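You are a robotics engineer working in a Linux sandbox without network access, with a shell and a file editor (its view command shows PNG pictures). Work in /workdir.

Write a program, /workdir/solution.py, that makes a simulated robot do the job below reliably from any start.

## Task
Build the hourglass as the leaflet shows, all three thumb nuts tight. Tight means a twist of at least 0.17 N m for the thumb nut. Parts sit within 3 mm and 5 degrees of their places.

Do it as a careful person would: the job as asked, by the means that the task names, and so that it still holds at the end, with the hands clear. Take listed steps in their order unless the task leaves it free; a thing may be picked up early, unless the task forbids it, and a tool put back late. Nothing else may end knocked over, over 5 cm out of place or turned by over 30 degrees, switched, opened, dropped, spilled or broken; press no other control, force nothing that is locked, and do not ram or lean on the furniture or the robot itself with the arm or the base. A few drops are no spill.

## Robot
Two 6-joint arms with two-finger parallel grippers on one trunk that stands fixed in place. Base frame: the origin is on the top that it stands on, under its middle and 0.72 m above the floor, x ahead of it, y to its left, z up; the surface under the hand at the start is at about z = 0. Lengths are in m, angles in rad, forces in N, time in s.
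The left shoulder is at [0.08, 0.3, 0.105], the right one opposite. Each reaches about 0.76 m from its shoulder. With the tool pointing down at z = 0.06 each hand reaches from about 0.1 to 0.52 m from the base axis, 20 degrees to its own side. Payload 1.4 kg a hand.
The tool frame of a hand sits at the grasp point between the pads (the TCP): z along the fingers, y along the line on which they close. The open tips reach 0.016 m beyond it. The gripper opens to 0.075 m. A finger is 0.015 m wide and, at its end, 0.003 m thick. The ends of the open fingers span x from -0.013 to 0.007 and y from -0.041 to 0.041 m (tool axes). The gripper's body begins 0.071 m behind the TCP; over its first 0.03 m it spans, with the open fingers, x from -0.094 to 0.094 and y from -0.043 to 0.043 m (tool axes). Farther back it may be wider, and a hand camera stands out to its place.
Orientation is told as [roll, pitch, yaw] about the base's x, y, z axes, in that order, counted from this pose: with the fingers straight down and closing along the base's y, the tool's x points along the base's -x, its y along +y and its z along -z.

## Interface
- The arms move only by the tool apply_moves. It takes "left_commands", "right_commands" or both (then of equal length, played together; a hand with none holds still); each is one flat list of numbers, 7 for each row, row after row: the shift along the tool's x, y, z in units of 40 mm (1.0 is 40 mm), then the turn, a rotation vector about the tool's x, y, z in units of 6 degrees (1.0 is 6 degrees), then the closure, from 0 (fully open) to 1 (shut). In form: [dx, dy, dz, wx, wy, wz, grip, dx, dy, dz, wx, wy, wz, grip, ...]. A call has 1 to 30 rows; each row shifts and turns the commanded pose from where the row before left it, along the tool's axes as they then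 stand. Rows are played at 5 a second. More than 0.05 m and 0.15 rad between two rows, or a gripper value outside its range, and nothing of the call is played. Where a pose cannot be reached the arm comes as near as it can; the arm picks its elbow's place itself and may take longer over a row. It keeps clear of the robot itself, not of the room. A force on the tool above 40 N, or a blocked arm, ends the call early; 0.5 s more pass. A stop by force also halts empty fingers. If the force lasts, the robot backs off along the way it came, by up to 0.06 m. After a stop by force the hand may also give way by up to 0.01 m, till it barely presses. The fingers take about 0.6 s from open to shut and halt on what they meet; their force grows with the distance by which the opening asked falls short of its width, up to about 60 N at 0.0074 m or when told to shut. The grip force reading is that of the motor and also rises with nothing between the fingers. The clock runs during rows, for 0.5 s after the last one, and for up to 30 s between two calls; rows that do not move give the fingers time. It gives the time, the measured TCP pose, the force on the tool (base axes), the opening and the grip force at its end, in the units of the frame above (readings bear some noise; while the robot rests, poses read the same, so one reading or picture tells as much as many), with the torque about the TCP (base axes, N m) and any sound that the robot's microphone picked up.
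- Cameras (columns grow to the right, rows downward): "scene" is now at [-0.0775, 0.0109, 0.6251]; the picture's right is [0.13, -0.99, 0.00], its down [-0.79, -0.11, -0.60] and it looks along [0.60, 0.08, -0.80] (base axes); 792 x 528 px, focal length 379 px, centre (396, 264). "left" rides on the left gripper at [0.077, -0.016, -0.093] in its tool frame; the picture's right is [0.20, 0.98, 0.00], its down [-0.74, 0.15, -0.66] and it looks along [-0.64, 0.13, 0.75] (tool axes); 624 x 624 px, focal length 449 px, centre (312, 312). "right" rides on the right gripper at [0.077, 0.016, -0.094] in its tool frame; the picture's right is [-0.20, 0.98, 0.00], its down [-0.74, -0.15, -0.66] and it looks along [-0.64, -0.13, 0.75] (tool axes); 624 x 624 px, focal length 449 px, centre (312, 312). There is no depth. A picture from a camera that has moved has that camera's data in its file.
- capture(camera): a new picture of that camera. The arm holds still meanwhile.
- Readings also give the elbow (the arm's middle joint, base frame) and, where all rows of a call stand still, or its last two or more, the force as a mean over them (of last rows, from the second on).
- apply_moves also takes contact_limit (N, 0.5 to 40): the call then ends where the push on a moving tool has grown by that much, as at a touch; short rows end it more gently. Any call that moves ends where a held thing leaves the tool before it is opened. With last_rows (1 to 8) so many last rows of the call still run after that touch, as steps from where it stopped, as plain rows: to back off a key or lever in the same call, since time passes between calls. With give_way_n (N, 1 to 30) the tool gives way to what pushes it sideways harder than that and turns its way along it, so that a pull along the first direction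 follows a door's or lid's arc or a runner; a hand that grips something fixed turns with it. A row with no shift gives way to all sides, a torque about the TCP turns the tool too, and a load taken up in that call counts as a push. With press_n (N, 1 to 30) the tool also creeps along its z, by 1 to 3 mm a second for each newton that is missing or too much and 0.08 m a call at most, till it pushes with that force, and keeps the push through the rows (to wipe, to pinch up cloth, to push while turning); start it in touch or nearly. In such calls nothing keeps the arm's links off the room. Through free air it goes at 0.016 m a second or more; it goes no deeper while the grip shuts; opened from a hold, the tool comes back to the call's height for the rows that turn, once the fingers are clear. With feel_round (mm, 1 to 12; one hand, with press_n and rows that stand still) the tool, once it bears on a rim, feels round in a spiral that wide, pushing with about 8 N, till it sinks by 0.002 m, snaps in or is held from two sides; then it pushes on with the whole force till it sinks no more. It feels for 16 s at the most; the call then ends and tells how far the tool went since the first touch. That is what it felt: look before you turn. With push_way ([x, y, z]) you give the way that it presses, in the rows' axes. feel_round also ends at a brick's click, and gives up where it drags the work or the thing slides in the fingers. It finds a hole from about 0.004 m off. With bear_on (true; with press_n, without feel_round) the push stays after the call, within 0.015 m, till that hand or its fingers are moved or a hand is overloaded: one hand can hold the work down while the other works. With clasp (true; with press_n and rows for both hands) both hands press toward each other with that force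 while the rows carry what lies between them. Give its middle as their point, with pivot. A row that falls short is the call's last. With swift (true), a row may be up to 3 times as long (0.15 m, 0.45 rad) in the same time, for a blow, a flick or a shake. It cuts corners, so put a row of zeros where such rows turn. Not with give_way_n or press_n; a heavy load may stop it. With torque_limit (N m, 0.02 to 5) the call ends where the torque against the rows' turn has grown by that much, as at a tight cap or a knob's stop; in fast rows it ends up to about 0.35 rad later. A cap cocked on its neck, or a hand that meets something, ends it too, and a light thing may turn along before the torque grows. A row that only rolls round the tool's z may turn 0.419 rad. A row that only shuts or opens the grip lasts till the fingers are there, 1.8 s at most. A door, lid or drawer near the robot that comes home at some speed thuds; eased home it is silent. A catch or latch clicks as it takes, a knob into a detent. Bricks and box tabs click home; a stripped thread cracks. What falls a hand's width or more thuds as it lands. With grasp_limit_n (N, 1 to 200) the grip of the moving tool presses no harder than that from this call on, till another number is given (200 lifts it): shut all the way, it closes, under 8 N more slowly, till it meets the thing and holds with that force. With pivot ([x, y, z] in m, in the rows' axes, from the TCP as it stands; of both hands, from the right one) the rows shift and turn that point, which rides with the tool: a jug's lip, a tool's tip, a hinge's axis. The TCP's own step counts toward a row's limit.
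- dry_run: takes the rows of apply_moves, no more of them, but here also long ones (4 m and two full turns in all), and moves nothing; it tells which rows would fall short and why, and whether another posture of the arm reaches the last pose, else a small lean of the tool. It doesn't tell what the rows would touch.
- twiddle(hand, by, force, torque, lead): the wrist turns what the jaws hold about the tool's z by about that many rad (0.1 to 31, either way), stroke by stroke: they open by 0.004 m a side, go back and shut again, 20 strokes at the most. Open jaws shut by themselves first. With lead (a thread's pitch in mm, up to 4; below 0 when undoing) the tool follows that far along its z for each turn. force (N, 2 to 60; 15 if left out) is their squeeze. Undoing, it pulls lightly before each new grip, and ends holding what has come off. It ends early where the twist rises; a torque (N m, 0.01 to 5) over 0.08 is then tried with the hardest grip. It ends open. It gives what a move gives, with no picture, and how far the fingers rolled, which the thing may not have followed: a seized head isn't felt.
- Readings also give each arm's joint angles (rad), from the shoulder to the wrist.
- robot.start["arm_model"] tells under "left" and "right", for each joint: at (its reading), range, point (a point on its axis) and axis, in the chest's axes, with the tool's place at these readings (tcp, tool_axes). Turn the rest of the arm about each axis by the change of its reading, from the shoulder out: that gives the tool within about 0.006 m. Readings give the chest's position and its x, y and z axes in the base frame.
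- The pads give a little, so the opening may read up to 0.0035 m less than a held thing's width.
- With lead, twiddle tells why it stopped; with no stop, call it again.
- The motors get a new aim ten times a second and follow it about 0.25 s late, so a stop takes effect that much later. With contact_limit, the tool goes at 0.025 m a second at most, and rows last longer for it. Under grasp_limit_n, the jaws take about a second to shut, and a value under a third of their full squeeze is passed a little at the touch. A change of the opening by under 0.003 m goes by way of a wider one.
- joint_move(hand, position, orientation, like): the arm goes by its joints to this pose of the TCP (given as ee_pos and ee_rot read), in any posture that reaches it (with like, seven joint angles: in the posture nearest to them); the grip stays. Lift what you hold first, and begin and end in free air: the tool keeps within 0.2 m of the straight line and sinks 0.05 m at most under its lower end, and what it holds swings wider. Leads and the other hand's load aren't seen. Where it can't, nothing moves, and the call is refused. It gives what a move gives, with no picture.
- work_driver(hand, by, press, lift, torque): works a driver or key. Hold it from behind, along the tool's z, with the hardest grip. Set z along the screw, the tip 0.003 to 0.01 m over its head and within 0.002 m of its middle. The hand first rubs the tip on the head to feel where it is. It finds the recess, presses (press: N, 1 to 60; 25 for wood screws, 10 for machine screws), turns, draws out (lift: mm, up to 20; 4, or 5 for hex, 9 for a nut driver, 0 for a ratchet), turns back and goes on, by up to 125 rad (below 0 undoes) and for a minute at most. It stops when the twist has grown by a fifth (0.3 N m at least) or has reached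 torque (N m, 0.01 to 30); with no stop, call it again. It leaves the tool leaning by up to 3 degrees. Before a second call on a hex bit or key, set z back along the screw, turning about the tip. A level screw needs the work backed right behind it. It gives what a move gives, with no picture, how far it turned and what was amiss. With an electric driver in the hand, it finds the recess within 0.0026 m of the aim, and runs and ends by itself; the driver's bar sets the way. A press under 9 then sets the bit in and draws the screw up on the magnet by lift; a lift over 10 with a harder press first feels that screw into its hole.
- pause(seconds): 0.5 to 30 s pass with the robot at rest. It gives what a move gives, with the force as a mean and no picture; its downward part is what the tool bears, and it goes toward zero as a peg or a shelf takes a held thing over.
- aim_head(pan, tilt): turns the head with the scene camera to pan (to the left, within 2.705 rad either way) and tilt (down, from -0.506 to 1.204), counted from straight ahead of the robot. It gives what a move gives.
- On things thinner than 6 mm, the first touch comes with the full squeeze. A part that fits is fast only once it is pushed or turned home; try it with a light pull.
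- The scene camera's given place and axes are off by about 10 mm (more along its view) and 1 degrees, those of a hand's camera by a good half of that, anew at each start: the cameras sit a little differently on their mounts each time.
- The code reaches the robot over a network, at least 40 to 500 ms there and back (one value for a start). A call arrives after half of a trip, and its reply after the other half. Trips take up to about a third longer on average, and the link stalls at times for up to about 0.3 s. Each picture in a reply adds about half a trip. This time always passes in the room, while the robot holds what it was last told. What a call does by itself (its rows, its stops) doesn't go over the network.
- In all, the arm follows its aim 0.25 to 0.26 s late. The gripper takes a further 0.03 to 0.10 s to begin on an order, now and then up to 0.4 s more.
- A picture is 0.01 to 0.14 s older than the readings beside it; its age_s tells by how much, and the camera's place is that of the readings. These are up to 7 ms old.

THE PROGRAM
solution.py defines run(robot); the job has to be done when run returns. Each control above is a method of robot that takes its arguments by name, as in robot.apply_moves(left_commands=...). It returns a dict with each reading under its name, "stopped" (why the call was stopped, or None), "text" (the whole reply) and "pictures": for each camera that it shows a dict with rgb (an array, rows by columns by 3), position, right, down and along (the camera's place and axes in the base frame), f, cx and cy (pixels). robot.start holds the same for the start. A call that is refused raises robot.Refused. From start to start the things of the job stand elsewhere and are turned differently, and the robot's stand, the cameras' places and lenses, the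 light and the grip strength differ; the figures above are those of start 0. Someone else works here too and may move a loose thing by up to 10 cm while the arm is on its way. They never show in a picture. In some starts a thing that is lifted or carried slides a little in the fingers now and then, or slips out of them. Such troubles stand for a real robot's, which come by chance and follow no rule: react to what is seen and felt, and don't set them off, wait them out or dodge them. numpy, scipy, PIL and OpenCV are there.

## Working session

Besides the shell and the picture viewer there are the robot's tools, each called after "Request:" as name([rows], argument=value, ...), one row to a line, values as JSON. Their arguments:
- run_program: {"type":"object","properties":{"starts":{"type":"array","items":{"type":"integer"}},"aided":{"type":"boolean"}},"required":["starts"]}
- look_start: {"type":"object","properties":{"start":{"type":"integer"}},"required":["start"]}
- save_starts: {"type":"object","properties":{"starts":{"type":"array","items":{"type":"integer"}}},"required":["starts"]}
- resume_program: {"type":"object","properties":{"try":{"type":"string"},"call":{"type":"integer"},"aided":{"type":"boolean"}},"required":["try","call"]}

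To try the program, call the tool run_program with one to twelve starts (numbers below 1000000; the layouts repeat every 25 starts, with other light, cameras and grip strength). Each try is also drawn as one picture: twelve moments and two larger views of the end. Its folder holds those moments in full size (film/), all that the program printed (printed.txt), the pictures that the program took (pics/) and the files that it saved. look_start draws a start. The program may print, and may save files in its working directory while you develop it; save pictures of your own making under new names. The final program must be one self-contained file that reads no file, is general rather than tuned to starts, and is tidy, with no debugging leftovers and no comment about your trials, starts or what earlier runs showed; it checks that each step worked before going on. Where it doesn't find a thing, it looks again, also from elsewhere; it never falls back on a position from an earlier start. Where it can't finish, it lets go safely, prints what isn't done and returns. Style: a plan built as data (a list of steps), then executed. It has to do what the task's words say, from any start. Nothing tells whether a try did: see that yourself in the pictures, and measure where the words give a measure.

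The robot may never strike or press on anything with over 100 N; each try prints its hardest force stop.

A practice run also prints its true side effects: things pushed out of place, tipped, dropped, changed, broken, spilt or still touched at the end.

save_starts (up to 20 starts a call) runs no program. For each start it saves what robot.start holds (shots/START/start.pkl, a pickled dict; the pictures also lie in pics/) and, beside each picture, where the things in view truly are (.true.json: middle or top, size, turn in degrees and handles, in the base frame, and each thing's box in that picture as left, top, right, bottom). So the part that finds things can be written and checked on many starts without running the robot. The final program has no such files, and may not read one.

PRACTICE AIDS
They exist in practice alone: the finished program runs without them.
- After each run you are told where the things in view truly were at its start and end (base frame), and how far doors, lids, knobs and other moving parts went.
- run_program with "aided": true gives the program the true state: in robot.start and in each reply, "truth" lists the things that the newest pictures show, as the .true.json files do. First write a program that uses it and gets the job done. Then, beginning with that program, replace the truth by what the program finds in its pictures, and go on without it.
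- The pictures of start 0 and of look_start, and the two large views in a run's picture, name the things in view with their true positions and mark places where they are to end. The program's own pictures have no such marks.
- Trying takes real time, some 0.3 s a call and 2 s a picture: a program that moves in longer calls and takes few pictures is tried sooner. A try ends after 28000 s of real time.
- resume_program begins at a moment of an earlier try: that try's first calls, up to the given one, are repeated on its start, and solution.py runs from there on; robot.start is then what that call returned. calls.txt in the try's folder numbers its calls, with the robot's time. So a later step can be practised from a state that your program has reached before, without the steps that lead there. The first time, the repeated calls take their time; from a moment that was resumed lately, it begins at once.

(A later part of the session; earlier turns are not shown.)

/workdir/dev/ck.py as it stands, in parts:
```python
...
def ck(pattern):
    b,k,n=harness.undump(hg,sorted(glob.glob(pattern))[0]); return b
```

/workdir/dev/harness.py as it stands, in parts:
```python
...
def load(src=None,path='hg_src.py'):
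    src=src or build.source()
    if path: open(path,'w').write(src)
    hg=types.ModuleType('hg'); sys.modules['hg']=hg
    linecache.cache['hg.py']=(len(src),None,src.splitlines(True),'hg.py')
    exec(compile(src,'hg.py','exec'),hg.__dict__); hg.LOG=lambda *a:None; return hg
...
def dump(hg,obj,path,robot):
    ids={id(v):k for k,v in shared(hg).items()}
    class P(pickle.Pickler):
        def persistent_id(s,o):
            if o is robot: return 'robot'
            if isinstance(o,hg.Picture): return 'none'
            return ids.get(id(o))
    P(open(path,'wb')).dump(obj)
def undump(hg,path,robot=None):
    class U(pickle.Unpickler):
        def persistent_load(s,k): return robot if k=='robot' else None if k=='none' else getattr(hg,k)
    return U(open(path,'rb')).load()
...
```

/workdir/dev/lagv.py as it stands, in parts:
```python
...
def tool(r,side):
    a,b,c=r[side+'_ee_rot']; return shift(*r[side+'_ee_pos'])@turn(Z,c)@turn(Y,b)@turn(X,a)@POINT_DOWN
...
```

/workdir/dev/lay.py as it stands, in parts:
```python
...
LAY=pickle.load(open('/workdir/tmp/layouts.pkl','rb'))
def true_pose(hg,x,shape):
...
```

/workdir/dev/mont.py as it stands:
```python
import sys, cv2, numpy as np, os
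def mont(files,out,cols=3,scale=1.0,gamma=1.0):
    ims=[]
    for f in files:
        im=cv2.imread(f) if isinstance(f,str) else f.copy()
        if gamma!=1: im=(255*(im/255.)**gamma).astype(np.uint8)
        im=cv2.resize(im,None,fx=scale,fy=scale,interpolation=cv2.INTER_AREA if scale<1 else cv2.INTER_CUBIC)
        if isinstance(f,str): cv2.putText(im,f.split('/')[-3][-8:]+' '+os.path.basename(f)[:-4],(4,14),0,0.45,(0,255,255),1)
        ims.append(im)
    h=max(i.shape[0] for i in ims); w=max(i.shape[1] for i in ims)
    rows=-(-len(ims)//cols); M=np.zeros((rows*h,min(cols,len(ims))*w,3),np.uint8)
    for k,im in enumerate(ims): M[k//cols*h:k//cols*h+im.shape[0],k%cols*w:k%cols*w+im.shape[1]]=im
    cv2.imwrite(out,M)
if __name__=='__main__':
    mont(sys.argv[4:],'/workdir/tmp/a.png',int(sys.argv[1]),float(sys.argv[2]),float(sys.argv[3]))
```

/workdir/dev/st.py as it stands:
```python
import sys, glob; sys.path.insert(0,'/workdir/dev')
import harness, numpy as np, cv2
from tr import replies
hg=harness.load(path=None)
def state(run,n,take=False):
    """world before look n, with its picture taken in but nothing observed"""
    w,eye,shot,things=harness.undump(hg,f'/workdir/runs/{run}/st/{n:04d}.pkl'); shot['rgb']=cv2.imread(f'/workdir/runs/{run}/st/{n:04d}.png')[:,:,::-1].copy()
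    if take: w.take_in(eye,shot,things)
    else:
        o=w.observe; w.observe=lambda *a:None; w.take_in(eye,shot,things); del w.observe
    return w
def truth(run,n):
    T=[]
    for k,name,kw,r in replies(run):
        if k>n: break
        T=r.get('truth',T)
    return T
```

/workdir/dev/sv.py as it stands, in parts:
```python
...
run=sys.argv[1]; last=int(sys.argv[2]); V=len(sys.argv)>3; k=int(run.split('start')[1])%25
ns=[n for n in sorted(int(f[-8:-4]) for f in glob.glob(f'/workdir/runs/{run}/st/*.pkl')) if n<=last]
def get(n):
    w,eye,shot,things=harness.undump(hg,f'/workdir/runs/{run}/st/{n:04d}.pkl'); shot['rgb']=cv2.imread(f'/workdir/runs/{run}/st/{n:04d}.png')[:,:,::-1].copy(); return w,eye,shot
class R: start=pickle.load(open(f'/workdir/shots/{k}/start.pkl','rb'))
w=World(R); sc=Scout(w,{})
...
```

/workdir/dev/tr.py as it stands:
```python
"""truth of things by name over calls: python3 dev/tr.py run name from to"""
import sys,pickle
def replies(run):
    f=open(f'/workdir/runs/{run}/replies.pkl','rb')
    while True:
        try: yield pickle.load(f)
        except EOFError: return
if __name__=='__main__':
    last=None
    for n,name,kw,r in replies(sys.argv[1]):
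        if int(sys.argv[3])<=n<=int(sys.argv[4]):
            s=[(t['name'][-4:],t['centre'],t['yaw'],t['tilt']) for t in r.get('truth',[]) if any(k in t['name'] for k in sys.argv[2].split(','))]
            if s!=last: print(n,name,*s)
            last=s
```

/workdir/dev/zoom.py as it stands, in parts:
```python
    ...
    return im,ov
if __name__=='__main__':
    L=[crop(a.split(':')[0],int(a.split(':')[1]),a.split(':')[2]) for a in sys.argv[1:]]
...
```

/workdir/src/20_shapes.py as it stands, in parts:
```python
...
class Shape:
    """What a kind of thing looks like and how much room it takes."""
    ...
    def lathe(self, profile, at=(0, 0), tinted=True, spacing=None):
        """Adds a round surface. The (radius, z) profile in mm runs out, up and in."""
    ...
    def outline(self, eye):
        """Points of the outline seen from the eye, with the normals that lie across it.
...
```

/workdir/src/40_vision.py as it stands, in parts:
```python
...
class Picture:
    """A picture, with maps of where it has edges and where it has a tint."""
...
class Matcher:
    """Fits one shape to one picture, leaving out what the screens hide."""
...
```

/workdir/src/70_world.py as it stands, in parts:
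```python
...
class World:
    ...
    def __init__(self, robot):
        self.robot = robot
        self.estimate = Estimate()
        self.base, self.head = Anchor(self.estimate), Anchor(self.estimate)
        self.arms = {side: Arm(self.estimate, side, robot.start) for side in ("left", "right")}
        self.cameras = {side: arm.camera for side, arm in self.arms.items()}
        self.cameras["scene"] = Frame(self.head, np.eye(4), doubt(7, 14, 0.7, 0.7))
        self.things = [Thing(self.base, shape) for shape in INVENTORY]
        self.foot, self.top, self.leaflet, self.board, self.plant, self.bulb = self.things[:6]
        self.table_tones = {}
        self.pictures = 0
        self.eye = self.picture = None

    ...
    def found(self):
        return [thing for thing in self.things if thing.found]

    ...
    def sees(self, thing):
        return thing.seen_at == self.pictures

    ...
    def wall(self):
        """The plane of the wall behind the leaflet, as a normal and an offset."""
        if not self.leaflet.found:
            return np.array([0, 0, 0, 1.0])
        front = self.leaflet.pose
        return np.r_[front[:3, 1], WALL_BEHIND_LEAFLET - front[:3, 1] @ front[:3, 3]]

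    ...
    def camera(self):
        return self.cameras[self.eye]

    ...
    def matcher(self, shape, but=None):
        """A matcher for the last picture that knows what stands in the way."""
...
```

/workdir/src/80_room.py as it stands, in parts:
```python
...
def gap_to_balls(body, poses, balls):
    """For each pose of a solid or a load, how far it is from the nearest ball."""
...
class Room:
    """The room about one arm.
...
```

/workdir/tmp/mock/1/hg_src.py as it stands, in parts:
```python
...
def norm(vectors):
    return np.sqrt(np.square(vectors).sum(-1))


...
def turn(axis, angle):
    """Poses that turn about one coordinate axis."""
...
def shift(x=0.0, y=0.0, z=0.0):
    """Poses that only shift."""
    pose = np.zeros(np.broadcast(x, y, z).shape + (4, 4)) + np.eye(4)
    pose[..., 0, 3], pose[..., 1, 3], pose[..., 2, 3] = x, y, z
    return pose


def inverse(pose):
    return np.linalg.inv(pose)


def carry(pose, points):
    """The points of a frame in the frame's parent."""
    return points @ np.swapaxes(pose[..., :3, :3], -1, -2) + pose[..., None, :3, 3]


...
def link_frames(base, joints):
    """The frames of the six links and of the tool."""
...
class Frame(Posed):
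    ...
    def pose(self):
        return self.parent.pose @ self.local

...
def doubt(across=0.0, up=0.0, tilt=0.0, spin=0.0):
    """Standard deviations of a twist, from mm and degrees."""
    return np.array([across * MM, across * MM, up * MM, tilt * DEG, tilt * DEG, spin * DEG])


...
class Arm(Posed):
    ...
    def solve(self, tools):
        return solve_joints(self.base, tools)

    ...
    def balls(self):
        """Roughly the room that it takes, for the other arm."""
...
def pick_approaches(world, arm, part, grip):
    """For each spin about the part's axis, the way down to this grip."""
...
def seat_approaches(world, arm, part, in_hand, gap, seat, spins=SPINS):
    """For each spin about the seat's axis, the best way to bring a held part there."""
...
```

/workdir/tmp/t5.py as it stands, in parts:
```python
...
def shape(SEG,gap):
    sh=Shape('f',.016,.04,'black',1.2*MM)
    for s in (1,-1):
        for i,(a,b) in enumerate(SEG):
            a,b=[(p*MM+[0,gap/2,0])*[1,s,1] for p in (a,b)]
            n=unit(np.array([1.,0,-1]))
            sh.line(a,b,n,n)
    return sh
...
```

View /workdir/tmp/a.png

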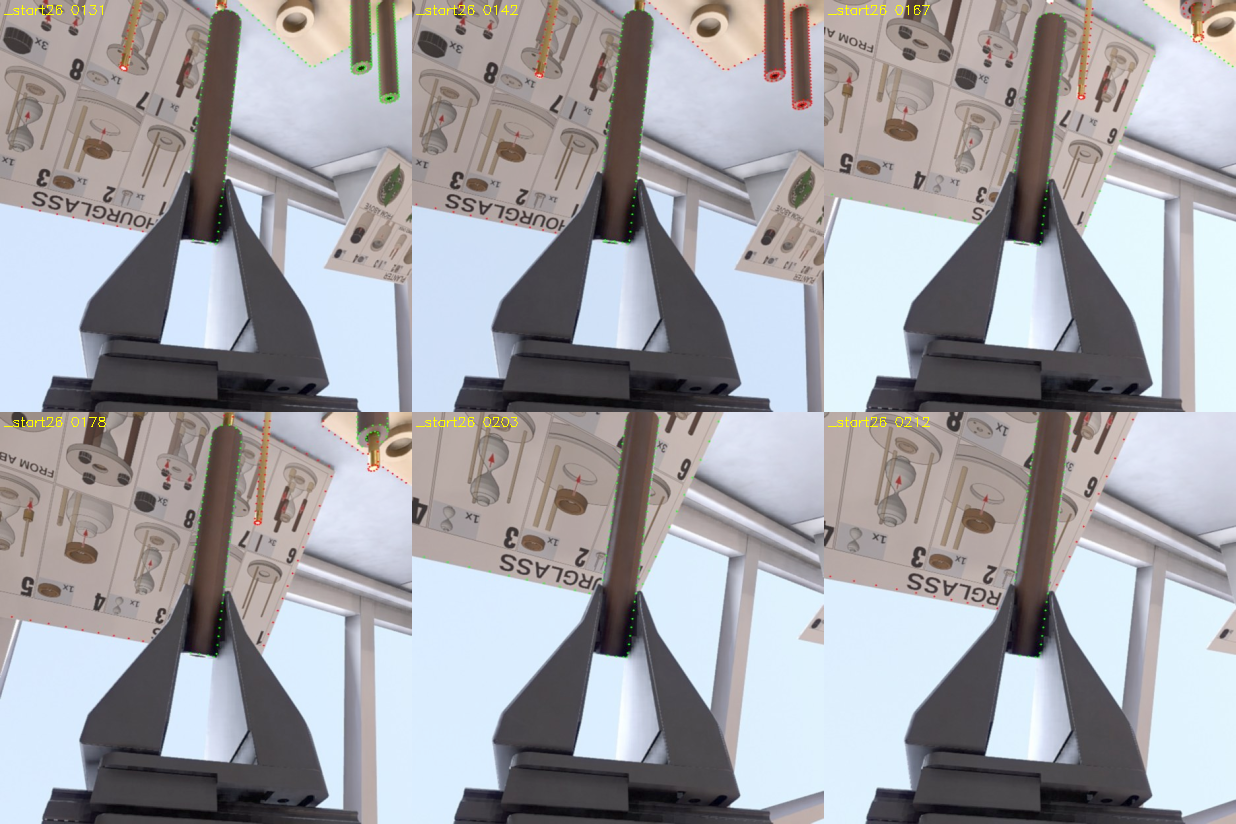

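```bash
cd /workdir; grep -l "dry" runs/*/printed.txt runs/*/calls.txt dev/*.py 2>/dev/null | head; python3 - <<'E'
import sys; sys.path.insert(0,'dev')
from tr import replies
for n,name,kw,r in replies('011_start0'):
    if n in (24,29,30): print(n,name,{k:v for k,v in r.items() if k!='truth' and not k.startswith(('right','left','chest'))})
E
head -30 runs/011_start0/calls.txt | tail -8 | cut -c1-200
```

```text
runs/003_start0/printed.txt
runs/003_start0/calls.txt
dev/harness.py
24 apply_moves {'stopped': None, 'text': "time_s: 79.6\nleft_ee_pos: [0.029, 0.4472, 0.0497]\nleft_ee_rot: [0.033, 0.689, 2.681]\nleft_wrist_force: [-0.5, 0.6, 0.6]\nleft_ft_torque: [-0.03, 0.03, -0.06]\nleft_finger_gap: 0.075\nleft_gripper_force: 0.0\nleft_joint angles: [-2.192, 0.318, 0.0, 2.112, 1.353, 1.299, 0.386]\nleft_elbow: [0.0005, 0.3838, 0.357]\nleft hand out of reach, approached as far as the arm can: row 7 (row 7: the arm would meet the robot's body; short by 0.009 m and 0.122 rad)\nright_ee_pos: [0.3297, -0.3018, 0.2982]\nright_ee_rot: [-0.007, -0.562, -0.002]\nright_wrist_force: [-0.5, 0.8, -0.2]\nright_ft_torque: [0.02, 0.03, -0.02]\nright_finger_gap: 0.0751\nright_gripper_force: 0.0\nright_joint angles: [-0.003, -0.141, 0.0, 1.274, 1.447, 1.578, 0.0]\nright_elbow: [0.0423, -0.2999, 0.3656]\nleft joints allow a turn about the tool's z of: [2.094, 0.0]\nchest position: [-0.0, -0.0001, 0.1051]\nchest axes: [[1.0, 0.0, 0.0], [0.0, 1.0, 0.0], [0.0, 0.0, 1.0]]\nhead pan, tilt: [0.698, 0.899]", 'time_s': 79.6, 'head pan, tilt': [0.698, 0.899]}
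29 apply_moves {'stopped': 'stopped in row 15 (left hand): the force on the tool passed its limit at 43 N (the readings are from after the stop); the commanded pose is now the measured one', 'text': "time_s: 96.7\nleft_ee_pos: [0.2162, 0.0255, 0.0338]\nleft_ee_rot: [0.199, -0.433, -1.904]\nleft_wrist_force: [-0.1, -0.2, 5.1]\nleft_ft_torque: [-0.03, -0.12, 0.0]\nleft_finger_gap: 0.0401\nleft_gripper_force: 0.5\nleft_joint angles: [1.054, -0.037, 0.0, 2.264, 0.475, 1.391, -0.766]\nleft_elbow: [0.066, 0.2916, 0.3677]\nright_ee_pos: [0.3301, -0.3017, 0.2986]\nright_ee_rot: [-0.007, -0.564, -0.002]\nright_wrist_force: [-0.4, -0.1, -1.0]\nright_ft_torque: [0.0, -0.01, 0.03]\nright_finger_gap: 0.0751\nright_gripper_force: 0.0\nright_joint angles: [-0.003, -0.141, 0.0, 1.272, 1.447, 1.576, 0.0]\nright_elbow: [0.0423, -0.2999, 0.3656]\nleft joints allow a turn about the tool's z of: [1.222, -2.967]\nchest position: [-0.0001, -0.0001, 0.1051]\nchest axes: [[1.0, 0.0, 0.0], [0.0, 1.0, 0.0], [0.0, 0.0, 1.0]]\nhead pan, tilt: [0.698, 0.899]\nstops so far: 1, the hardest at 43 N\nstopped in row 15 (left hand): the force on the tool passed its limit at 43 N (the readings are from after the stop); the commanded pose is now the measured one", 'time_s': 96.7, 'head pan, tilt': [0.698, 0.899], 'stops so far': '1, the hardest at 43 N', 'stopped in row 15 (left hand)': 'the force on the tool passed its limit at 43 N (the readings are from after the stop); the commanded pose is now the measured one'}
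30 joint_move {'stopped': None, 'text': 'time_s: 97.6\nleft_ee_pos: [0.2149, 0.0305, 0.0333]\nleft_ee_rot: [0.18, -0.42, -1.876]\nleft_wrist_force: [-0.8, -0.1, 0.2]\nleft_ft_torque: [0.06, 0.02, 0.02]\nleft_finger_gap: 0.0399\nleft_gripper_force: 0.0\nleft_joint angles: [1.051, -0.04, 0.0, 2.262, 0.497, 1.396, -0.75]\nleft_elbow: [0.0665, 0.2915, 0.3641]\nright_ee_pos: [0.3301, -0.3016, 0.2986]\nright_ee_rot: [-0.007, -0.564, -0.002]\nright_wrist_force: [-0.2, -0.3, -0.3]\nright_ft_torque: [-0.05, 0.03, 0.01]\nright_finger_gap: 0.0751\nright_gripper_force: 0.0\nright_joint angles: [-0.003, -0.141, 0.0, 1.272, 1.447, 1.576, 0.0]\nright_elbow: [0.0423, -0.2999, 0.3656]\nchest position: [-0.0, -0.0001, 0.1051]\nchest axes: [[1.0, 0.0, 0.0], [0.0, 1.0, 0.0], [0.0, 0.0, 1.0]]\nhead pan, tilt: [0.698, 0.899]\nstops so far: 1, the hardest at 43 N', 'time_s': 97.6, 'head pan, tilt': [0.698, 0.899], 'stops so far': '1, the hardest at 43 N'}
23 77.5 s apply_moves
24 79.6 s apply_moves
25 79.8 s capture
26 82.4 s apply_moves
27 87.9 s apply_moves
28 93.2 s apply_moves
29 96.7 s apply_moves
30 97.6 s joint_move
```

```bash
cd /workdir; grep -i -A4 "dry" runs/003_start0/printed.txt | cut -c1-500 | head -30; grep -c dry runs/003_start0/calls.txt; grep -B1 -A1 dry runs/003_start0/calls.txt | head
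```

```text
dry 0.19 {'stopped': None, 'left hand would fall short': 'row 1, 2, 3 (row 1: joint 4 at its end (1 is at the shoulder); short by 0.019 m and 0.0 rad; no clear posture reaches the last pose from here; it does with the tool turned by [0.0, -0.524, 0.0] rad about the base axes)'} [] True
left hand would fall short: row 1, 2, 3 (row 1: joint 4 at its end (1 is at the shoulder); short by 0.019 m and 0.0 rad; no clear posture reaches the last pose from here; it does with the tool turned by [0.0, -0.524, 0.0] rad about the base axes)
cap 0.85 {'stopped': None, 'taken': ''} ['left'] True
taken
cap 1.05 {'stopped': None, 'taken': ''} ['scene'] True
1
9 13.9 s apply_moves
10 14.1 s dry_run
11 14.2 s capture
```

```bash
cd /workdir; cat dev/ck.py; ls runs/011_start26/ck; cat > tmp/t9.py <<'E'
import sys; sys.path.insert(0,'/workdir/dev')
from st import *; from hg import *
b,k,n=harness.undump(hg,'/workdir/runs/011_start26/ck/0378_11.pkl'); w=b.world; seat=PLAN[k].seat
for arm in w.arms.values():
  for g in GRIPS[TOP]:
    P=pick_approaches(w,arm,w.top,g); L=seat_approaches(w,arm,w.top,inverse(g.tool),g.width+8*MM,seat)
    print(arm.side,'%.0f'%np.degrees(np.arctan2(g.tool[0,2],-g.tool[2,2])),(g.tool[:3,3]*1000).round(),'pick',[(round(p.spin/DEG),round(float(p.cost),1)) for p in P if p.cost<99],'land',[(round(p.spin/DEG),round(float(p.cost),1)) for p in L if p.cost<99])
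E
python3 tmp/t9.py | cut -c1-420
```

```text
import sys, glob; sys.path.insert(0,'/workdir/dev')
import harness, numpy as np
hg=harness.load(path=None)
def ck(pattern):
    b,k,n=harness.undump(hg,sorted(glob.glob(pattern))[0]); return b
0000_0.pkl
0002_1.pkl
0024_5.pkl
0051_6.pkl
0077_7.pkl
0109_8.pkl
0148_9.pkl
0184_10.pkl
0378_11.pkl
0379_11.pkl
0380_11.pkl
left 12 [-1. 42. 20.] pick [] land []
left 12 [ -1. -42.  20.] pick [] land []
left 17 [-2. 42. 20.] pick [] land [(260, 2.0), (270, 2.0)]
left 17 [ -2. -42.  20.] pick [] land [(220, 2.0), (230, 2.0)]
left 22 [-3. 42. 20.] pick [] land [(220, 1.8), (230, 1.0), (240, 0.6), (250, 0.5), (260, 0.5), (270, 0.5), (280, 0.7), (290, 1.2)]
left 22 [ -3. -42.  20.] pick [] land [(200, 1.3), (210, 0.8), (220, 0.6), (230, 0.5), (240, 0.5), (250, 0.6), (260, 0.9), (270, 1.7)]
left 27 [-4. 42. 20.] pick [] land [(210, 1.1), (220, 0.5), (230, 0.2), (240, 0.2), (250, 0.1), (260, 0.2), (270, 0.2), (280, 0.2), (290, 0.5), (300, 1.1)]
left 27 [ -4. -42.  20.] pick [] land [(190, 1.2), (200, 0.5), (210, 0.3), (220, 0.2), (230, 0.1), (240, 0.1), (250, 0.2), (260, 0.2), (270, 0.4), (280, 0.9)]
left 33 [-4. 42. 20.] pick [] land [(200, 0.9), (210, 0.2), (220, 0.1), (230, 0.0), (240, 0.1), (250, 0.1), (260, 0.2), (270, 0.1), (280, 0.1), (290, 0.1), (300, 0.4), (310, 1.7)]
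left 33 [ -4. -42.  20.] pick [] land [(180, 2.1), (190, 0.5), (200, 0.2), (210, 0.1), (220, 0.2), (230, 0.1), (240, 0.1), (250, 0.0), (260, 0.0), (270, 0.1), (280, 0.2), (290, 0.7)]
right 12 [-1. 42. 20.] pick [] land []
right 12 [ -1. -42.  20.] pick [] land []
right 17 [-2. 42. 20.] pick [] land []
right 17 [ -2. -42.  20.] pick [] land []
right 22 [-3. 42. 20.] pick [] land []
right 22 [ -3. -42.  20.] pick [] land []
right 27 [-4. 42. 20.] pick [] land []
right 27 [ -4. -42.  20.] pick [] land []
right 33 [-4. 42. 20.] pick [] land []
right 33 [ -4. -42.  20.] pick [] land []
```

```bash
cd /workdir; cat >> dev/ck.py <<'E'
def why(room,joints):
    """clearance by part for one posture"""
    from hg import link_frames,carry,gap_to_balls,TOOL,OWN_BALLS,inverse,PADDING
    f=link_frames(room.arm.base,joints.reshape(-1,6)); out=[]
    for name,link,local,solid in room.parts:
        P=f[:,link]@local; c=carry(P,solid.corners); g={'ball':gap_to_balls(solid,P,room.balls[name])[0],'wall':(c@room.wall[:3]+room.wall[3]).min()}
        if link>1: g['table']=c[...,2].min()
        if link==TOOL:
            for own,b in OWN_BALLS: g['own%d'%own]=gap_to_balls(solid,inverse(f[:,own])@P,b)[0]
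        k=min(g,key=g.get)
        if g[k]<.012: out.append('%s/%s %.1f'%(name,k,g[k]*1000))
    return out
E
cat > tmp/t9.py <<'E'
import sys; sys.path.insert(0,'/workdir/dev')
from ck import *; from hg import *
b=ck('/workdir/runs/011_start26/ck/0378_11.pkl'); w=b.world; seat=PLAN[11].seat
arm=w.arms['left']; g=GRIPS[TOP][6]; print(w.top.pose)
room=Room(w,arm,g.opening,touched=[w.top])
for s in SPINS[::3]:
    j,sp=arm.solve(w.top.pose@turn(Z,s)@g.tool); print(round(s/DEG),j,'%.2f'%sp,why(room,j))
E
python3 tmp/t9.py | cut -c1-220
```

```text
[[ 0.927 -0.374  0.     0.196]
 [ 0.374  0.927  0.001 -0.091]
 [-0.    -0.001  1.     0.   ]
 [ 0.     0.     0.     1.   ]]
0 [-1.346  0.482  1.638  1.101 -0.465 -1.749] 0.31 ['tip/table 3.0', 'tip/ball -7.4', 'finger/ball 10.4']
30 [-1.374  0.659  1.372  1.43  -0.351 -2.338] -0.28 ['tip/table 3.0', 'tip/ball -6.6', 'finger/ball 9.5']
60 [-1.363  0.832  1.089  1.667 -0.155 -2.829] -0.77 ['tip/table 3.0', 'tip/ball -7.0', 'finger/ball 8.6']
90 [-1.322  0.975  0.83   1.803  0.061  3.022] -0.96 ['tip/table 3.1', 'tip/ball -8.3', 'finger/ball 7.8']
120 [-1.264  1.036  0.707  1.796  0.259  2.594] -0.54 ['link/ball 11.2', 'tip/table 3.1', 'tip/ball -10.3', 'finger/ball 7.4']
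150 [-1.2    0.952  0.851  1.582  0.408  2.132] -0.07 ['link/ball 3.5', 'camera/ball 2.0', 'tip/table 3.1', 'tip/ball -12.4', 'finger/ball 7.6']
180 [-1.144  0.785  1.143  1.235  0.471  1.62 ] 0.30 ['tip/table 3.1', 'tip/ball -13.9', 'finger/ball 8.1']
210 [-1.105  0.607  1.449  0.87   0.423  1.083] 0.67 ['tip/table 3.1', 'tip/ball -13.7', 'finger/ball 9.0']
240 [-1.098  0.454  1.704  0.589  0.265  0.56 ] 0.95 ['tip/table 3.0', 'tip/ball -13.9', 'finger/ball 9.9']
270 [-1.13   0.344  1.872  0.455  0.026  0.051] 1.08 ['tip/table 3.0', 'tip/ball -13.0', 'finger/ball 10.7']
300 [-1.198  0.298  1.926  0.503 -0.233 -0.485] 1.03 ['tip/table 3.0', 'tip/ball -11.0', 'finger/ball 11.1']
330 [-1.281  0.345  1.842  0.744 -0.425 -1.096] 0.79 ['tip/table 3.0', 'tip/ball -8.9', 'finger/ball 11.0']
```

```bash
cd /workdir; grep discover runs/011_start26/trace.txt | cut -c1-170 | head -20; grep -h "forget" runs/011_start*/trace.txt | head; grep "discover nut" runs/011_start*/trace.txt | cut -c1-200
```

```text
   0    0.0   discover foot cpu 1.4 [402. 126.  92.](-10,-13,-0)
   0    0.0   discover top cpu 1.0 [ 182. -104.    6.](-13,-12,0)
   0    0.0   discover leaflet cpu 3.8 [464.  13. 133.](-8,-14,0)
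   4   15.7    discover column cpu 0.8 [489. 243.  68.](4,-14,1) [535. 283.  68.](6,-14,1) [580. 323.  67.](6,-14,0)
   4   15.7    discover board cpu 1.9 [562. 253.   4.]
   4   15.7    discover bulb cpu 1.9 [549. 419.  74.](11,-11,-2)
  10   29.6    discover collar cpu 0.6 [338. 322.  13.](3,0,-0) [218. 261.  13.](2,0,-0) [362. -45.  13.](2,-1,-0)
  10   29.6    discover nut cpu 0.7 [281. 170.   9.](3,0,0) [201. -95.   9.](-77,-265,0)
  12   33.8    discover ring cpu 1.1 [446. 397.   6.](3,0,-0)
  12   33.8    discover nut cpu 0.6 [ 87. 151.   9.](2,-0,0)
  14   38.0    discover ring cpu 1.3
  16   45.3   discover ring cpu 1.3
  18   52.5   discover ring cpu 1.2
  20   62.0   discover ring cpu 1.2
  22   66.8   discover ring cpu 1.6
   4   16.2    forget column -> None calls 0 cpu 0.0
 370  762.7  forget collar -> None calls 0 cpu 0.0
   4   15.7    forget column -> None calls 0 cpu 0.0
  76  192.4   forget ring -> None calls 0 cpu 0.0
runs/011_start0/trace.txt:  10   31.5    discover nut cpu 0.7 [388.  28.   9.](2,3,-0) [183. 130.   9.](0,3,0) [504. 103.   9.](2,4,-0)
runs/011_start1/trace.txt:  10   31.5    discover nut cpu 0.5 [ 86. 153.   9.](1,2,0) [279. 172.   9.](1,2,0) [294. 366.   9.](1,2,0)
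runs/011_start26/trace.txt:  10   29.6    discover nut cpu 0.7 [281. 170.   9.](3,0,0) [201. -95.   9.](-77,-265,0)
runs/011_start26/trace.txt:  12   33.8    discover nut cpu 0.6 [ 87. 151.   9.](2,-0,0)
runs/011_start9/trace.txt:  10   31.9    discover nut cpu 1.0 [200.  27.   9.](-1,3,0) [358. -19.   9.](157,-43,0) [  -3. -757.    9.](-204,-781,0)
```

```bash
cd /workdir; cat dev/lay.py; cat > tmp/t10.py <<'E'
import sys; sys.path.insert(0,'/workdir/dev')
from ck import *; from hg import *
from lay import LAY,true_pose
R={}
for k in range(25):
    L=[x for x in LAY[k] if x['name']=='leaflet']; F=[x for x in LAY[k] if 'foot' in x['name']][0]
    if not L: print(k,'no leaflet'); continue
    P=inverse(true_pose(hg,L[0],LEAFLET))
    for x in LAY[k]: R.setdefault(x['name'],[]).append([*carry(P,np.array([x['centre']]))[0][:2],norm(np.array(x['centre'][:2])-F['centre'][:2])])
    print(k,'leaflet',L[0]['centre'],L[0]['yaw'],'foot',F['centre'][:2],'r %.2f %.2f'%tuple(norm(np.array(F['centre'][:2])-[.06,s*.3]) for s in (1,-1)), 'bases in leaflet frame',carry(P,np.array([[.06,.3,0],[.06,-.3,0]]))[:,:2].ravel().round(2))
for n,v in R.items(): v=np.array(v); print(n,len(v),v.min(0),v.max(0))
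E
python3 tmp/t10.py
```

```text
import sys; sys.path.insert(0,'/workdir/dev')
import pickle, numpy as np
LAY=pickle.load(open('/workdir/tmp/layouts.pkl','rb'))
def true_pose(hg,x,shape):
    c=np.array(x['centre'],float); yaw=np.radians(x['yaw']); tilt=np.radians(x['tilt'])
    if shape is hg.LEAFLET:
        P=hg.shift(c[0],c[1],0)@hg.turn(2,yaw)
        if P[:2,1]@c[:2]>0: P=P@hg.turn(2,np.pi)
        return P@hg.shift(y=.0965)
    if shape in (hg.BOARD,hg.PLANT): return hg.shift(c[0],c[1],0)@hg.turn(2,yaw)
    if shape is hg.FOOT: yaw-=np.radians(30)
    return hg.shift(*c)@hg.turn(2,yaw)@hg.turn(1,tilt)@hg.shift(z=-shape.height/2)
def fill(hg,w,k):
    for x in LAY[k%25]:
        t=next((t for t in w.things if t.shape.name==x['name'].replace('faux ','') and not t.found),None)
        if t is not None: t.put(w.base,true_pose(hg,x,t.shape),hg.doubt(1,1,.1,.1)); t.seen_near=True
0 leaflet [0.553, -0.04, 0.133] -135.0 foot [0.357, 0.193] r 0.32 0.58 bases in leaflet frame [-0.11  0.49 -0.53  0.07]
1 leaflet [0.54, -0.042, 0.133] -135.0 foot [0.412, 0.139] r 0.39 0.56 bases in leaflet frame [-0.1   0.48 -0.52  0.06]
2 leaflet [0.601, -0.037, 0.133] -134.0 foot [0.47, 0.15] r 0.44 0.61 bases in leaflet frame [-0.13  0.53 -0.56  0.11]
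3 leaflet [0.573, -0.068, 0.133] -135.0 foot [0.396, 0.142] r 0.37 0.56 bases in leaflet frame [-0.1   0.53 -0.53  0.1 ]
4 leaflet [0.528, -0.062, 0.133] -136.0 foot [0.375, 0.424] r 0.34 0.79 bases in leaflet frame [-0.09  0.49 -0.5   0.06]
5 leaflet [0.602, -0.059, 0.133] -135.0 foot [0.421, 0.176] r 0.38 0.60 bases in leaflet frame [-0.13  0.54 -0.55  0.12]
6 leaflet [0.551, -0.041, 0.133] -134.0 foot [0.351, 0.192] r 0.31 0.57 bases in leaflet frame [-0.1   0.49 -0.53  0.08]
7 no leaflet
8 leaflet [0.632, -0.024, 0.133] -135.0 foot [0.455, 0.172] r 0.42 0.62 bases in leaflet frame [-0.18  0.54 -0.6   0.11]
9 leaflet [0.639, -0.026, 0.133] -135.0 foot [0.422, 0.226] r 0.37 0.64 bases in leaflet frame [-0.18  0.54 -0.6   0.12]
10 leaflet [0.629, -0.03, 0.133] -135.0 foot [0.386, 0.1] r 0.38 0.52 bases in leaflet frame [-0.17  0.54 -0.59  0.11]
11 leaflet [0.64, -0.027, 0.133] -135.0 foot [0.449, 0.129] r 0.42 0.58 bases in leaflet frame [-0.18  0.54 -0.6   0.12]
12 leaflet [0.622, -0.037, 0.133] -135.0 foot [0.503, 0.159] r 0.46 0.64 bases in leaflet frame [-0.16  0.54 -0.58  0.11]
13 leaflet [0.556, -0.04, 0.133] -135.0 foot [0.348, 0.149] r 0.33 0.53 bases in leaflet frame [-0.11  0.49 -0.53  0.07]
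14 leaflet [0.632, -0.024, 0.133] -135.0 foot [0.308, 0.306] r 0.25 0.65 bases in leaflet frame [-0.18  0.54 -0.6   0.11]
15 leaflet [0.589, -0.041, 0.133] -136.0 foot [0.466, 0.151] r 0.43 0.61 bases in leaflet frame [-0.14  0.52 -0.56  0.08]
16 leaflet [0.563, -0.097, 0.133] -134.0 foot [0.407, 0.127] r 0.39 0.55 bases in leaflet frame [-0.06  0.54 -0.5   0.12]
17 leaflet [0.601, -0.053, 0.133] -132.0 foot [0.392, 0.218] r 0.34 0.62 bases in leaflet frame [-0.1   0.54 -0.55  0.14]
18 leaflet [0.586, -0.073, 0.133] -135.0 foot [0.443, 0.118] r 0.42 0.57 bases in leaflet frame [-0.11  0.54 -0.53  0.11]
19 leaflet [0.554, -0.034, 0.133] -134.0 foot [0.414, 0.147] r 0.39 0.57 bases in leaflet frame [-0.1   0.49 -0.53  0.07]
20 leaflet [0.561, -0.024, 0.133] -135.0 foot [0.356, 0.209] r 0.31 0.59 bases in leaflet frame [-0.13  0.49 -0.55  0.06]
21 leaflet [0.588, 0.003, 0.133] -135.0 foot [0.415, 0.225] r 0.36 0.63 bases in leaflet frame [-0.16  0.49 -0.59  0.06]
22 leaflet [0.614, 0.5, 0.133] -90.0 foot [0.172, -0.48] r 0.79 0.21 bases in leaflet frame [-0.2   0.46 -0.8   0.46]
23 leaflet [0.605, -0.063, 0.133] -136.0 foot [0.466, 0.167] r 0.43 0.62 bases in leaflet frame [-0.14  0.54 -0.56  0.11]
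24 leaflet [0.569, -0.068, 0.133] -138.0 foot [0.371, 0.014] r 0.42 0.44 bases in leaflet frame [-0.13  0.52 -0.53  0.07]
marble foot 24 [-0.98   0.097  0.   ] [0.228 0.366 0.   ]
glass bulb 24 [-0.699 -0.069  0.127] [0.386 0.391 0.362]
cork ring 46 [-0.824  0.048  0.126] [0.345 0.467 0.409]
marble top 24 [-1.025 -0.008  0.166] [-0.114  0.346  0.645]
brass collar 72 [-1.137 -0.022  0.115] [0.19  0.407 0.438]
walnut column 71 [-0.686  0.14   0.119] [0.364 0.305 0.417]
thumb nut 72 [-1.072 -0.034  0.103] [0.137 0.43  0.38 ]
parts board 18 [0.104 0.103 0.186] [0.293 0.247 0.372]
leaflet 24 [-0.    -0.097  0.214] [ 0.    -0.096  1.075]
faux plant 5 [-0.329  0.181  0.437] [0.508 0.198 0.669]
```

```bash
cd /workdir; cat > tmp/t11.py <<'E'
import sys; sys.path.insert(0,'/workdir/dev')
from ck import *; from hg import *
from lay import LAY,true_pose
import pickle, json
from mont import mont
ims=[]
for k in range(25):
    B=[x for x in LAY[k] if 'bulb' in x['name']][0]
    print(k,B['centre'],B['yaw'],B['tilt'],'r %.3f'%norm(np.array(B['centre'][:2])-[.06,.3 if k!=22 else -.3]),B['size'] if B['tilt']>5 else '')
    if B['tilt']>5:
        s=pickle.load(open(f'/workdir/shots/{k}/start.pkl','rb'))
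        best=None
        for cam,p in s['pictures'].items():
            d=np.array(B['centre'])-p['position']; z=d@p['along']; u=p['cx']+p['f']*(d@p['right'])/z; v=p['cy']+p['f']*(d@p['down'])/z
            if cam=='scene' or (z>0 and 0<u<624 and 0<v<624):
                sc=300/(0.3*p['f']/z); M=np.array([[sc,0,150-sc*u],[0,sc,150-sc*v]]); im=cv2.warpAffine(p['rgb'][:,:,::-1].copy(),M,(300,300),flags=cv2.INTER_CUBIC); cv2.putText(im,f'{k} {cam}',(5,15),0,.5,(0,255,255)); ims.append(im)
mont(ims,'/workdir/tmp/a.png',5,1,.8)
E
python3 tmp/t11.py
```

```text
0 [0.593, 0.213, 0.076] 16.0 0 r 0.540 
1 [0.538, 0.43, 0.076] 76.0 0 r 0.495 
2 [0.745, 0.26, 0.076] -124.0 0 r 0.686 
3 [0.475, 0.387, 0.076] 29.0 0 r 0.424 
4 [0.511, 0.091, 0.055] 20.0 54 r 0.497 [0.057, 0.054, 0.152]
5 [0.568, 0.122, 0.076] -41.0 0 r 0.538 
6 [0.602, 0.408, 0.076] -60.0 0 r 0.553 
7 [0.381, 0.39, 0.027] 155.0 90 r 0.333 [0.057, 0.054, 0.152]
8 [0.816, 0.199, 0.027] 31.0 90 r 0.763 [0.057, 0.054, 0.152]
9 [0.634, 0.259, 0.084] 55.0 0 r 0.575 
10 [0.61, 0.173, 0.076] -81.0 0 r 0.564 
11 [0.554, 0.388, 0.027] -69.0 90 r 0.502 [0.057, 0.054, 0.152]
12 [0.63, 0.162, 0.027] 137.0 90 r 0.586 [0.057, 0.054, 0.152]
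13 [0.617, 0.271, 0.084] 143.0 0 r 0.558 
14 [0.477, 0.511, 0.076] 115.0 0 r 0.467 
15 [0.567, 0.348, 0.084] -31.0 0 r 0.509 
16 [0.594, 0.41, 0.076] -29.0 0 r 0.545 
17 [0.695, 0.166, 0.027] -119.0 90 r 0.649 [0.057, 0.054, 0.152]
18 [0.409, 0.268, 0.076] -153.0 0 r 0.350 
19 [0.507, 0.471, 0.076] 125.0 0 r 0.479 
20 [0.696, 0.285, 0.076] -144.0 0 r 0.636 
21 [0.594, 0.212, 0.076] 46.0 0 r 0.541 
22 [0.35, -0.199, 0.084] -17.0 0 r 0.307 
23 [0.626, 0.161, 0.027] -39.0 90 r 0.583 [0.057, 0.054, 0.152]
24 [0.384, 0.296, 0.076] 108.0 0 r 0.324 
```

View /workdir/tmp/a.png

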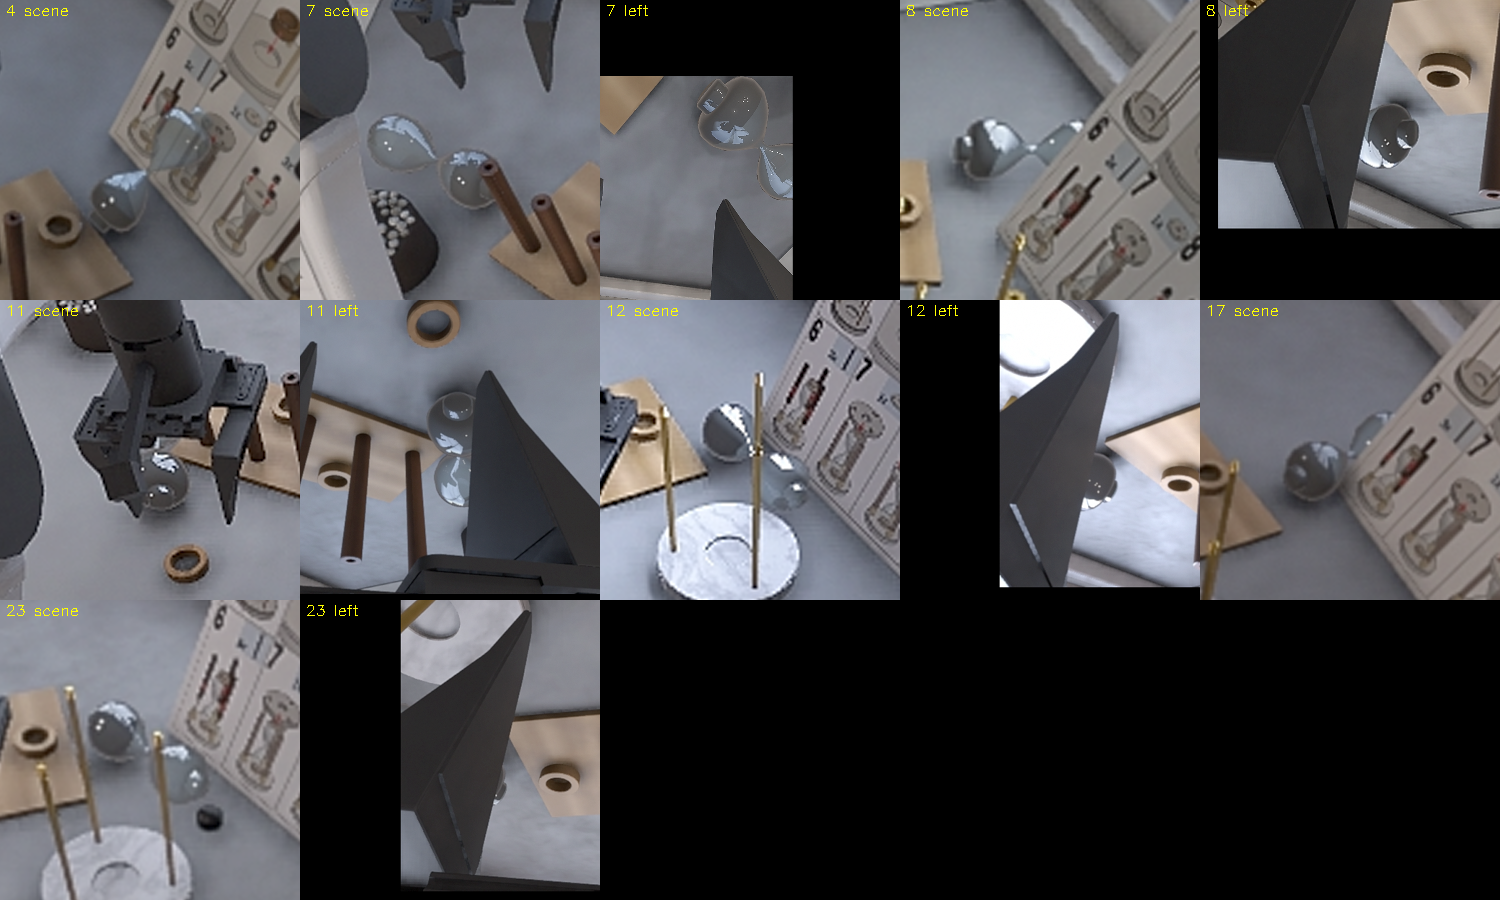

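```bash
cd /workdir; cat > dev/bias.py <<'E'
"""depth bias of close fits against truth"""
import sys; sys.path.insert(0,'/workdir/dev')
from st import *; from hg import *
import glob,pickle,os
def collect(runs):
    out=[]
    for run in runs:
        TT={}
        for k,name,kw,r in replies(run):
            if name=='capture': TT[k]=r.get('truth',[])
        last=None
        for f in sorted(glob.glob(f'/workdir/runs/{run}/st/*.pkl')):
            n=int(f[-8:-4]); w,eye,shot,things=harness.undump(hg,f)
            if eye=='scene' or not w.foot.found: continue
            cam=w.cameras[eye].pose; near=[t for t in w.found() if t.shape not in SCENERY+(FOOT,) and norm(t.middle-cam[:3,3])<.19 and t.seen_near]
            if not near or last is not None and norm(last-cam[:3,3])<.008: continue
            last=cam[:3,3]
            w=state(run,n,True); cam=w.camera.pose
            ref=[]
            for t in w.found():
                T=[x for x in TT[n] if x['name']==t.shape.name]
                if T:
                    x=min(T,key=lambda x:norm(t.middle-x['centre'])); t.truth=np.array(x['centre'])
                    if w.sees(t) and t.shape is FOOT: ref.append(t.middle-t.truth)
            for t in w.found():
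                if t.shape not in SCENERY+(FOOT,) and norm(t.middle-cam[:3,3])<.19 and hasattr(t,'truth') and norm(t.middle-t.truth)<.012 and ref:
                    P=shift(*(t.truth+ref[0]-t.middle))@t.pose
                    m=w.matcher(t.shape,t); 
                    if m.outline(inverse(cam)@P)[3]>.6: out.append((run,n,t.shape.name,inverse(cam)@P,m.screens,isinstance(t.parent,Arm),dict(f=w.picture.focal,cx=w.picture.centre[0]+.5,cy=w.picture.centre[1]+.5),w.picture.table_tone))
    return out
def evaluate(data,shape,verbose=False):
    E=[]
    for run,n,name,P,screens,held,shot,tone in data:
        if name!=shape.name: continue
        pic=Picture(dict(shot,rgb=cv2.imread(f'/workdir/runs/{run}/st/{n:04d}.png')[:,:,::-1].copy())); pic.table_tone=tone
        s=Matcher(pic,shape,screens).fit(P,np.diag(doubt(1.5,3,1,1)**2)); mid=shift(z=shape.height/2)
        a,b=(P@mid)[:3,3],(s.pose@mid)[:3,3]; E.append([(norm(b)/norm(a)-1)*100,s.support,held])
        if verbose: print(run,n,held,'%.1f%% sup %.2f'%tuple(E[-1][:2]))
    E=np.array(E); return ' | '.join('%s n=%d depth %.1f%% +-%.1f support %.2f min %.2f'%(l,len(e),e[:,0].mean(),e[:,0].std(),e[:,1].mean(),e[:,1].min()) for l,e in (('held',E[E[:,2]>0]),('rest',E[E[:,2]==0])) if len(e))
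if __name__=='__main__':
    pickle.dump(collect(sys.argv[1:]),open('/workdir/tmp/bias.pkl','wb'))
E
time python3 dev/bias.py 011_start1 011_start26 010_start3 010_start9 011_start9; cat > tmp/t12.py <<'E'
import sys; sys.path.insert(0,'/workdir/dev')
from bias import *
D=pickle.load(open('/workdir/tmp/bias.pkl','rb'))
def tube2(name,R,bore,H,b,tint,sp,crisp,inner=None):
    s=Shape(name,H*MM,R*MM,tint,sp*MM).lathe([(bore,0),(R-b,0),(R,b),(R,H-b),(R-b,H),(bore,H)])
    z=s.edges[:,0,2]; 
    if crisp&1: s.crisp|=(z<1e-6)|(z>H*MM-1e-6)
    if crisp&2: s.crisp|=(z>1e-6)&(z<H*MM-1e-6)
    i=b if inner is None else inner
    for z,up in ((i,-1),(H-i,1)): s.rim(bore*MM,z*MM,(0,up),(0,up),(0,0),sp*MM)
    return s
for s in (CORK,COLLAR,COLUMN,BULB): print(s.name,evaluate(D,s))
for bore,b,c in ((13,1,1),(13,1,2),(13,1,3),(12.5,1,1),(12.5,1,3),(12.5,.8,1),(12.5,1,0)): print('cork',bore,b,c,evaluate(D,tube2('cork ring',20,bore,12,b,'cork',4,c)))
for R,bore,b,c in ((10,3.3,.5,1),(10,3.3,.6,1),(10,3,.5,1),(10,3.3,.5,3),(9.8,3.3,.4,1)): print('collar',R,bore,b,c,evaluate(D,tube2('brass collar',R,bore,25,b,'brass',2.5,c,0)))
E
python3 tmp/t12.py
```

```text
cork ring held n=10 depth 1.9% +-2.0 support 0.72 min 0.65 | rest n=11 depth 0.9% +-1.0 support 0.82 min 0.68
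brass collar held n=12 depth 0.3% +-0.7 support 0.81 min 0.75 | rest n=13 depth -0.7% +-0.4 support 0.75 min 0.65
real	0m59.512s
user	0m56.655s
sys	0m0.795s
Traceback (most recent call last):
  File "/workdir/tmp/t12.py", line 12, in <module>
    for s in (CORK,COLLAR,COLUMN,BULB): print(s.name,evaluate(D,s))
                                                     ~~~~~~~~^^^^^
  File "/workdir/dev/bias.py", line 39, in evaluate
    E=np.array(E); return ' | '.join('%s n=%d depth %.1f%% +-%.1f support %.2f min %.2f'%(l,len(e),e[:,0].mean(),e[:,0].std(),e[:,1].mean(),e[:,1].min()) for l,e in (('held',E[E[:,2]>0]),('rest',E[E[:,2]==0])) if len(e))
                                                                                                                                                                                ~^^^^^
IndexError: too many indices for array: array is 1-dimensional, but 2 were indexed
```

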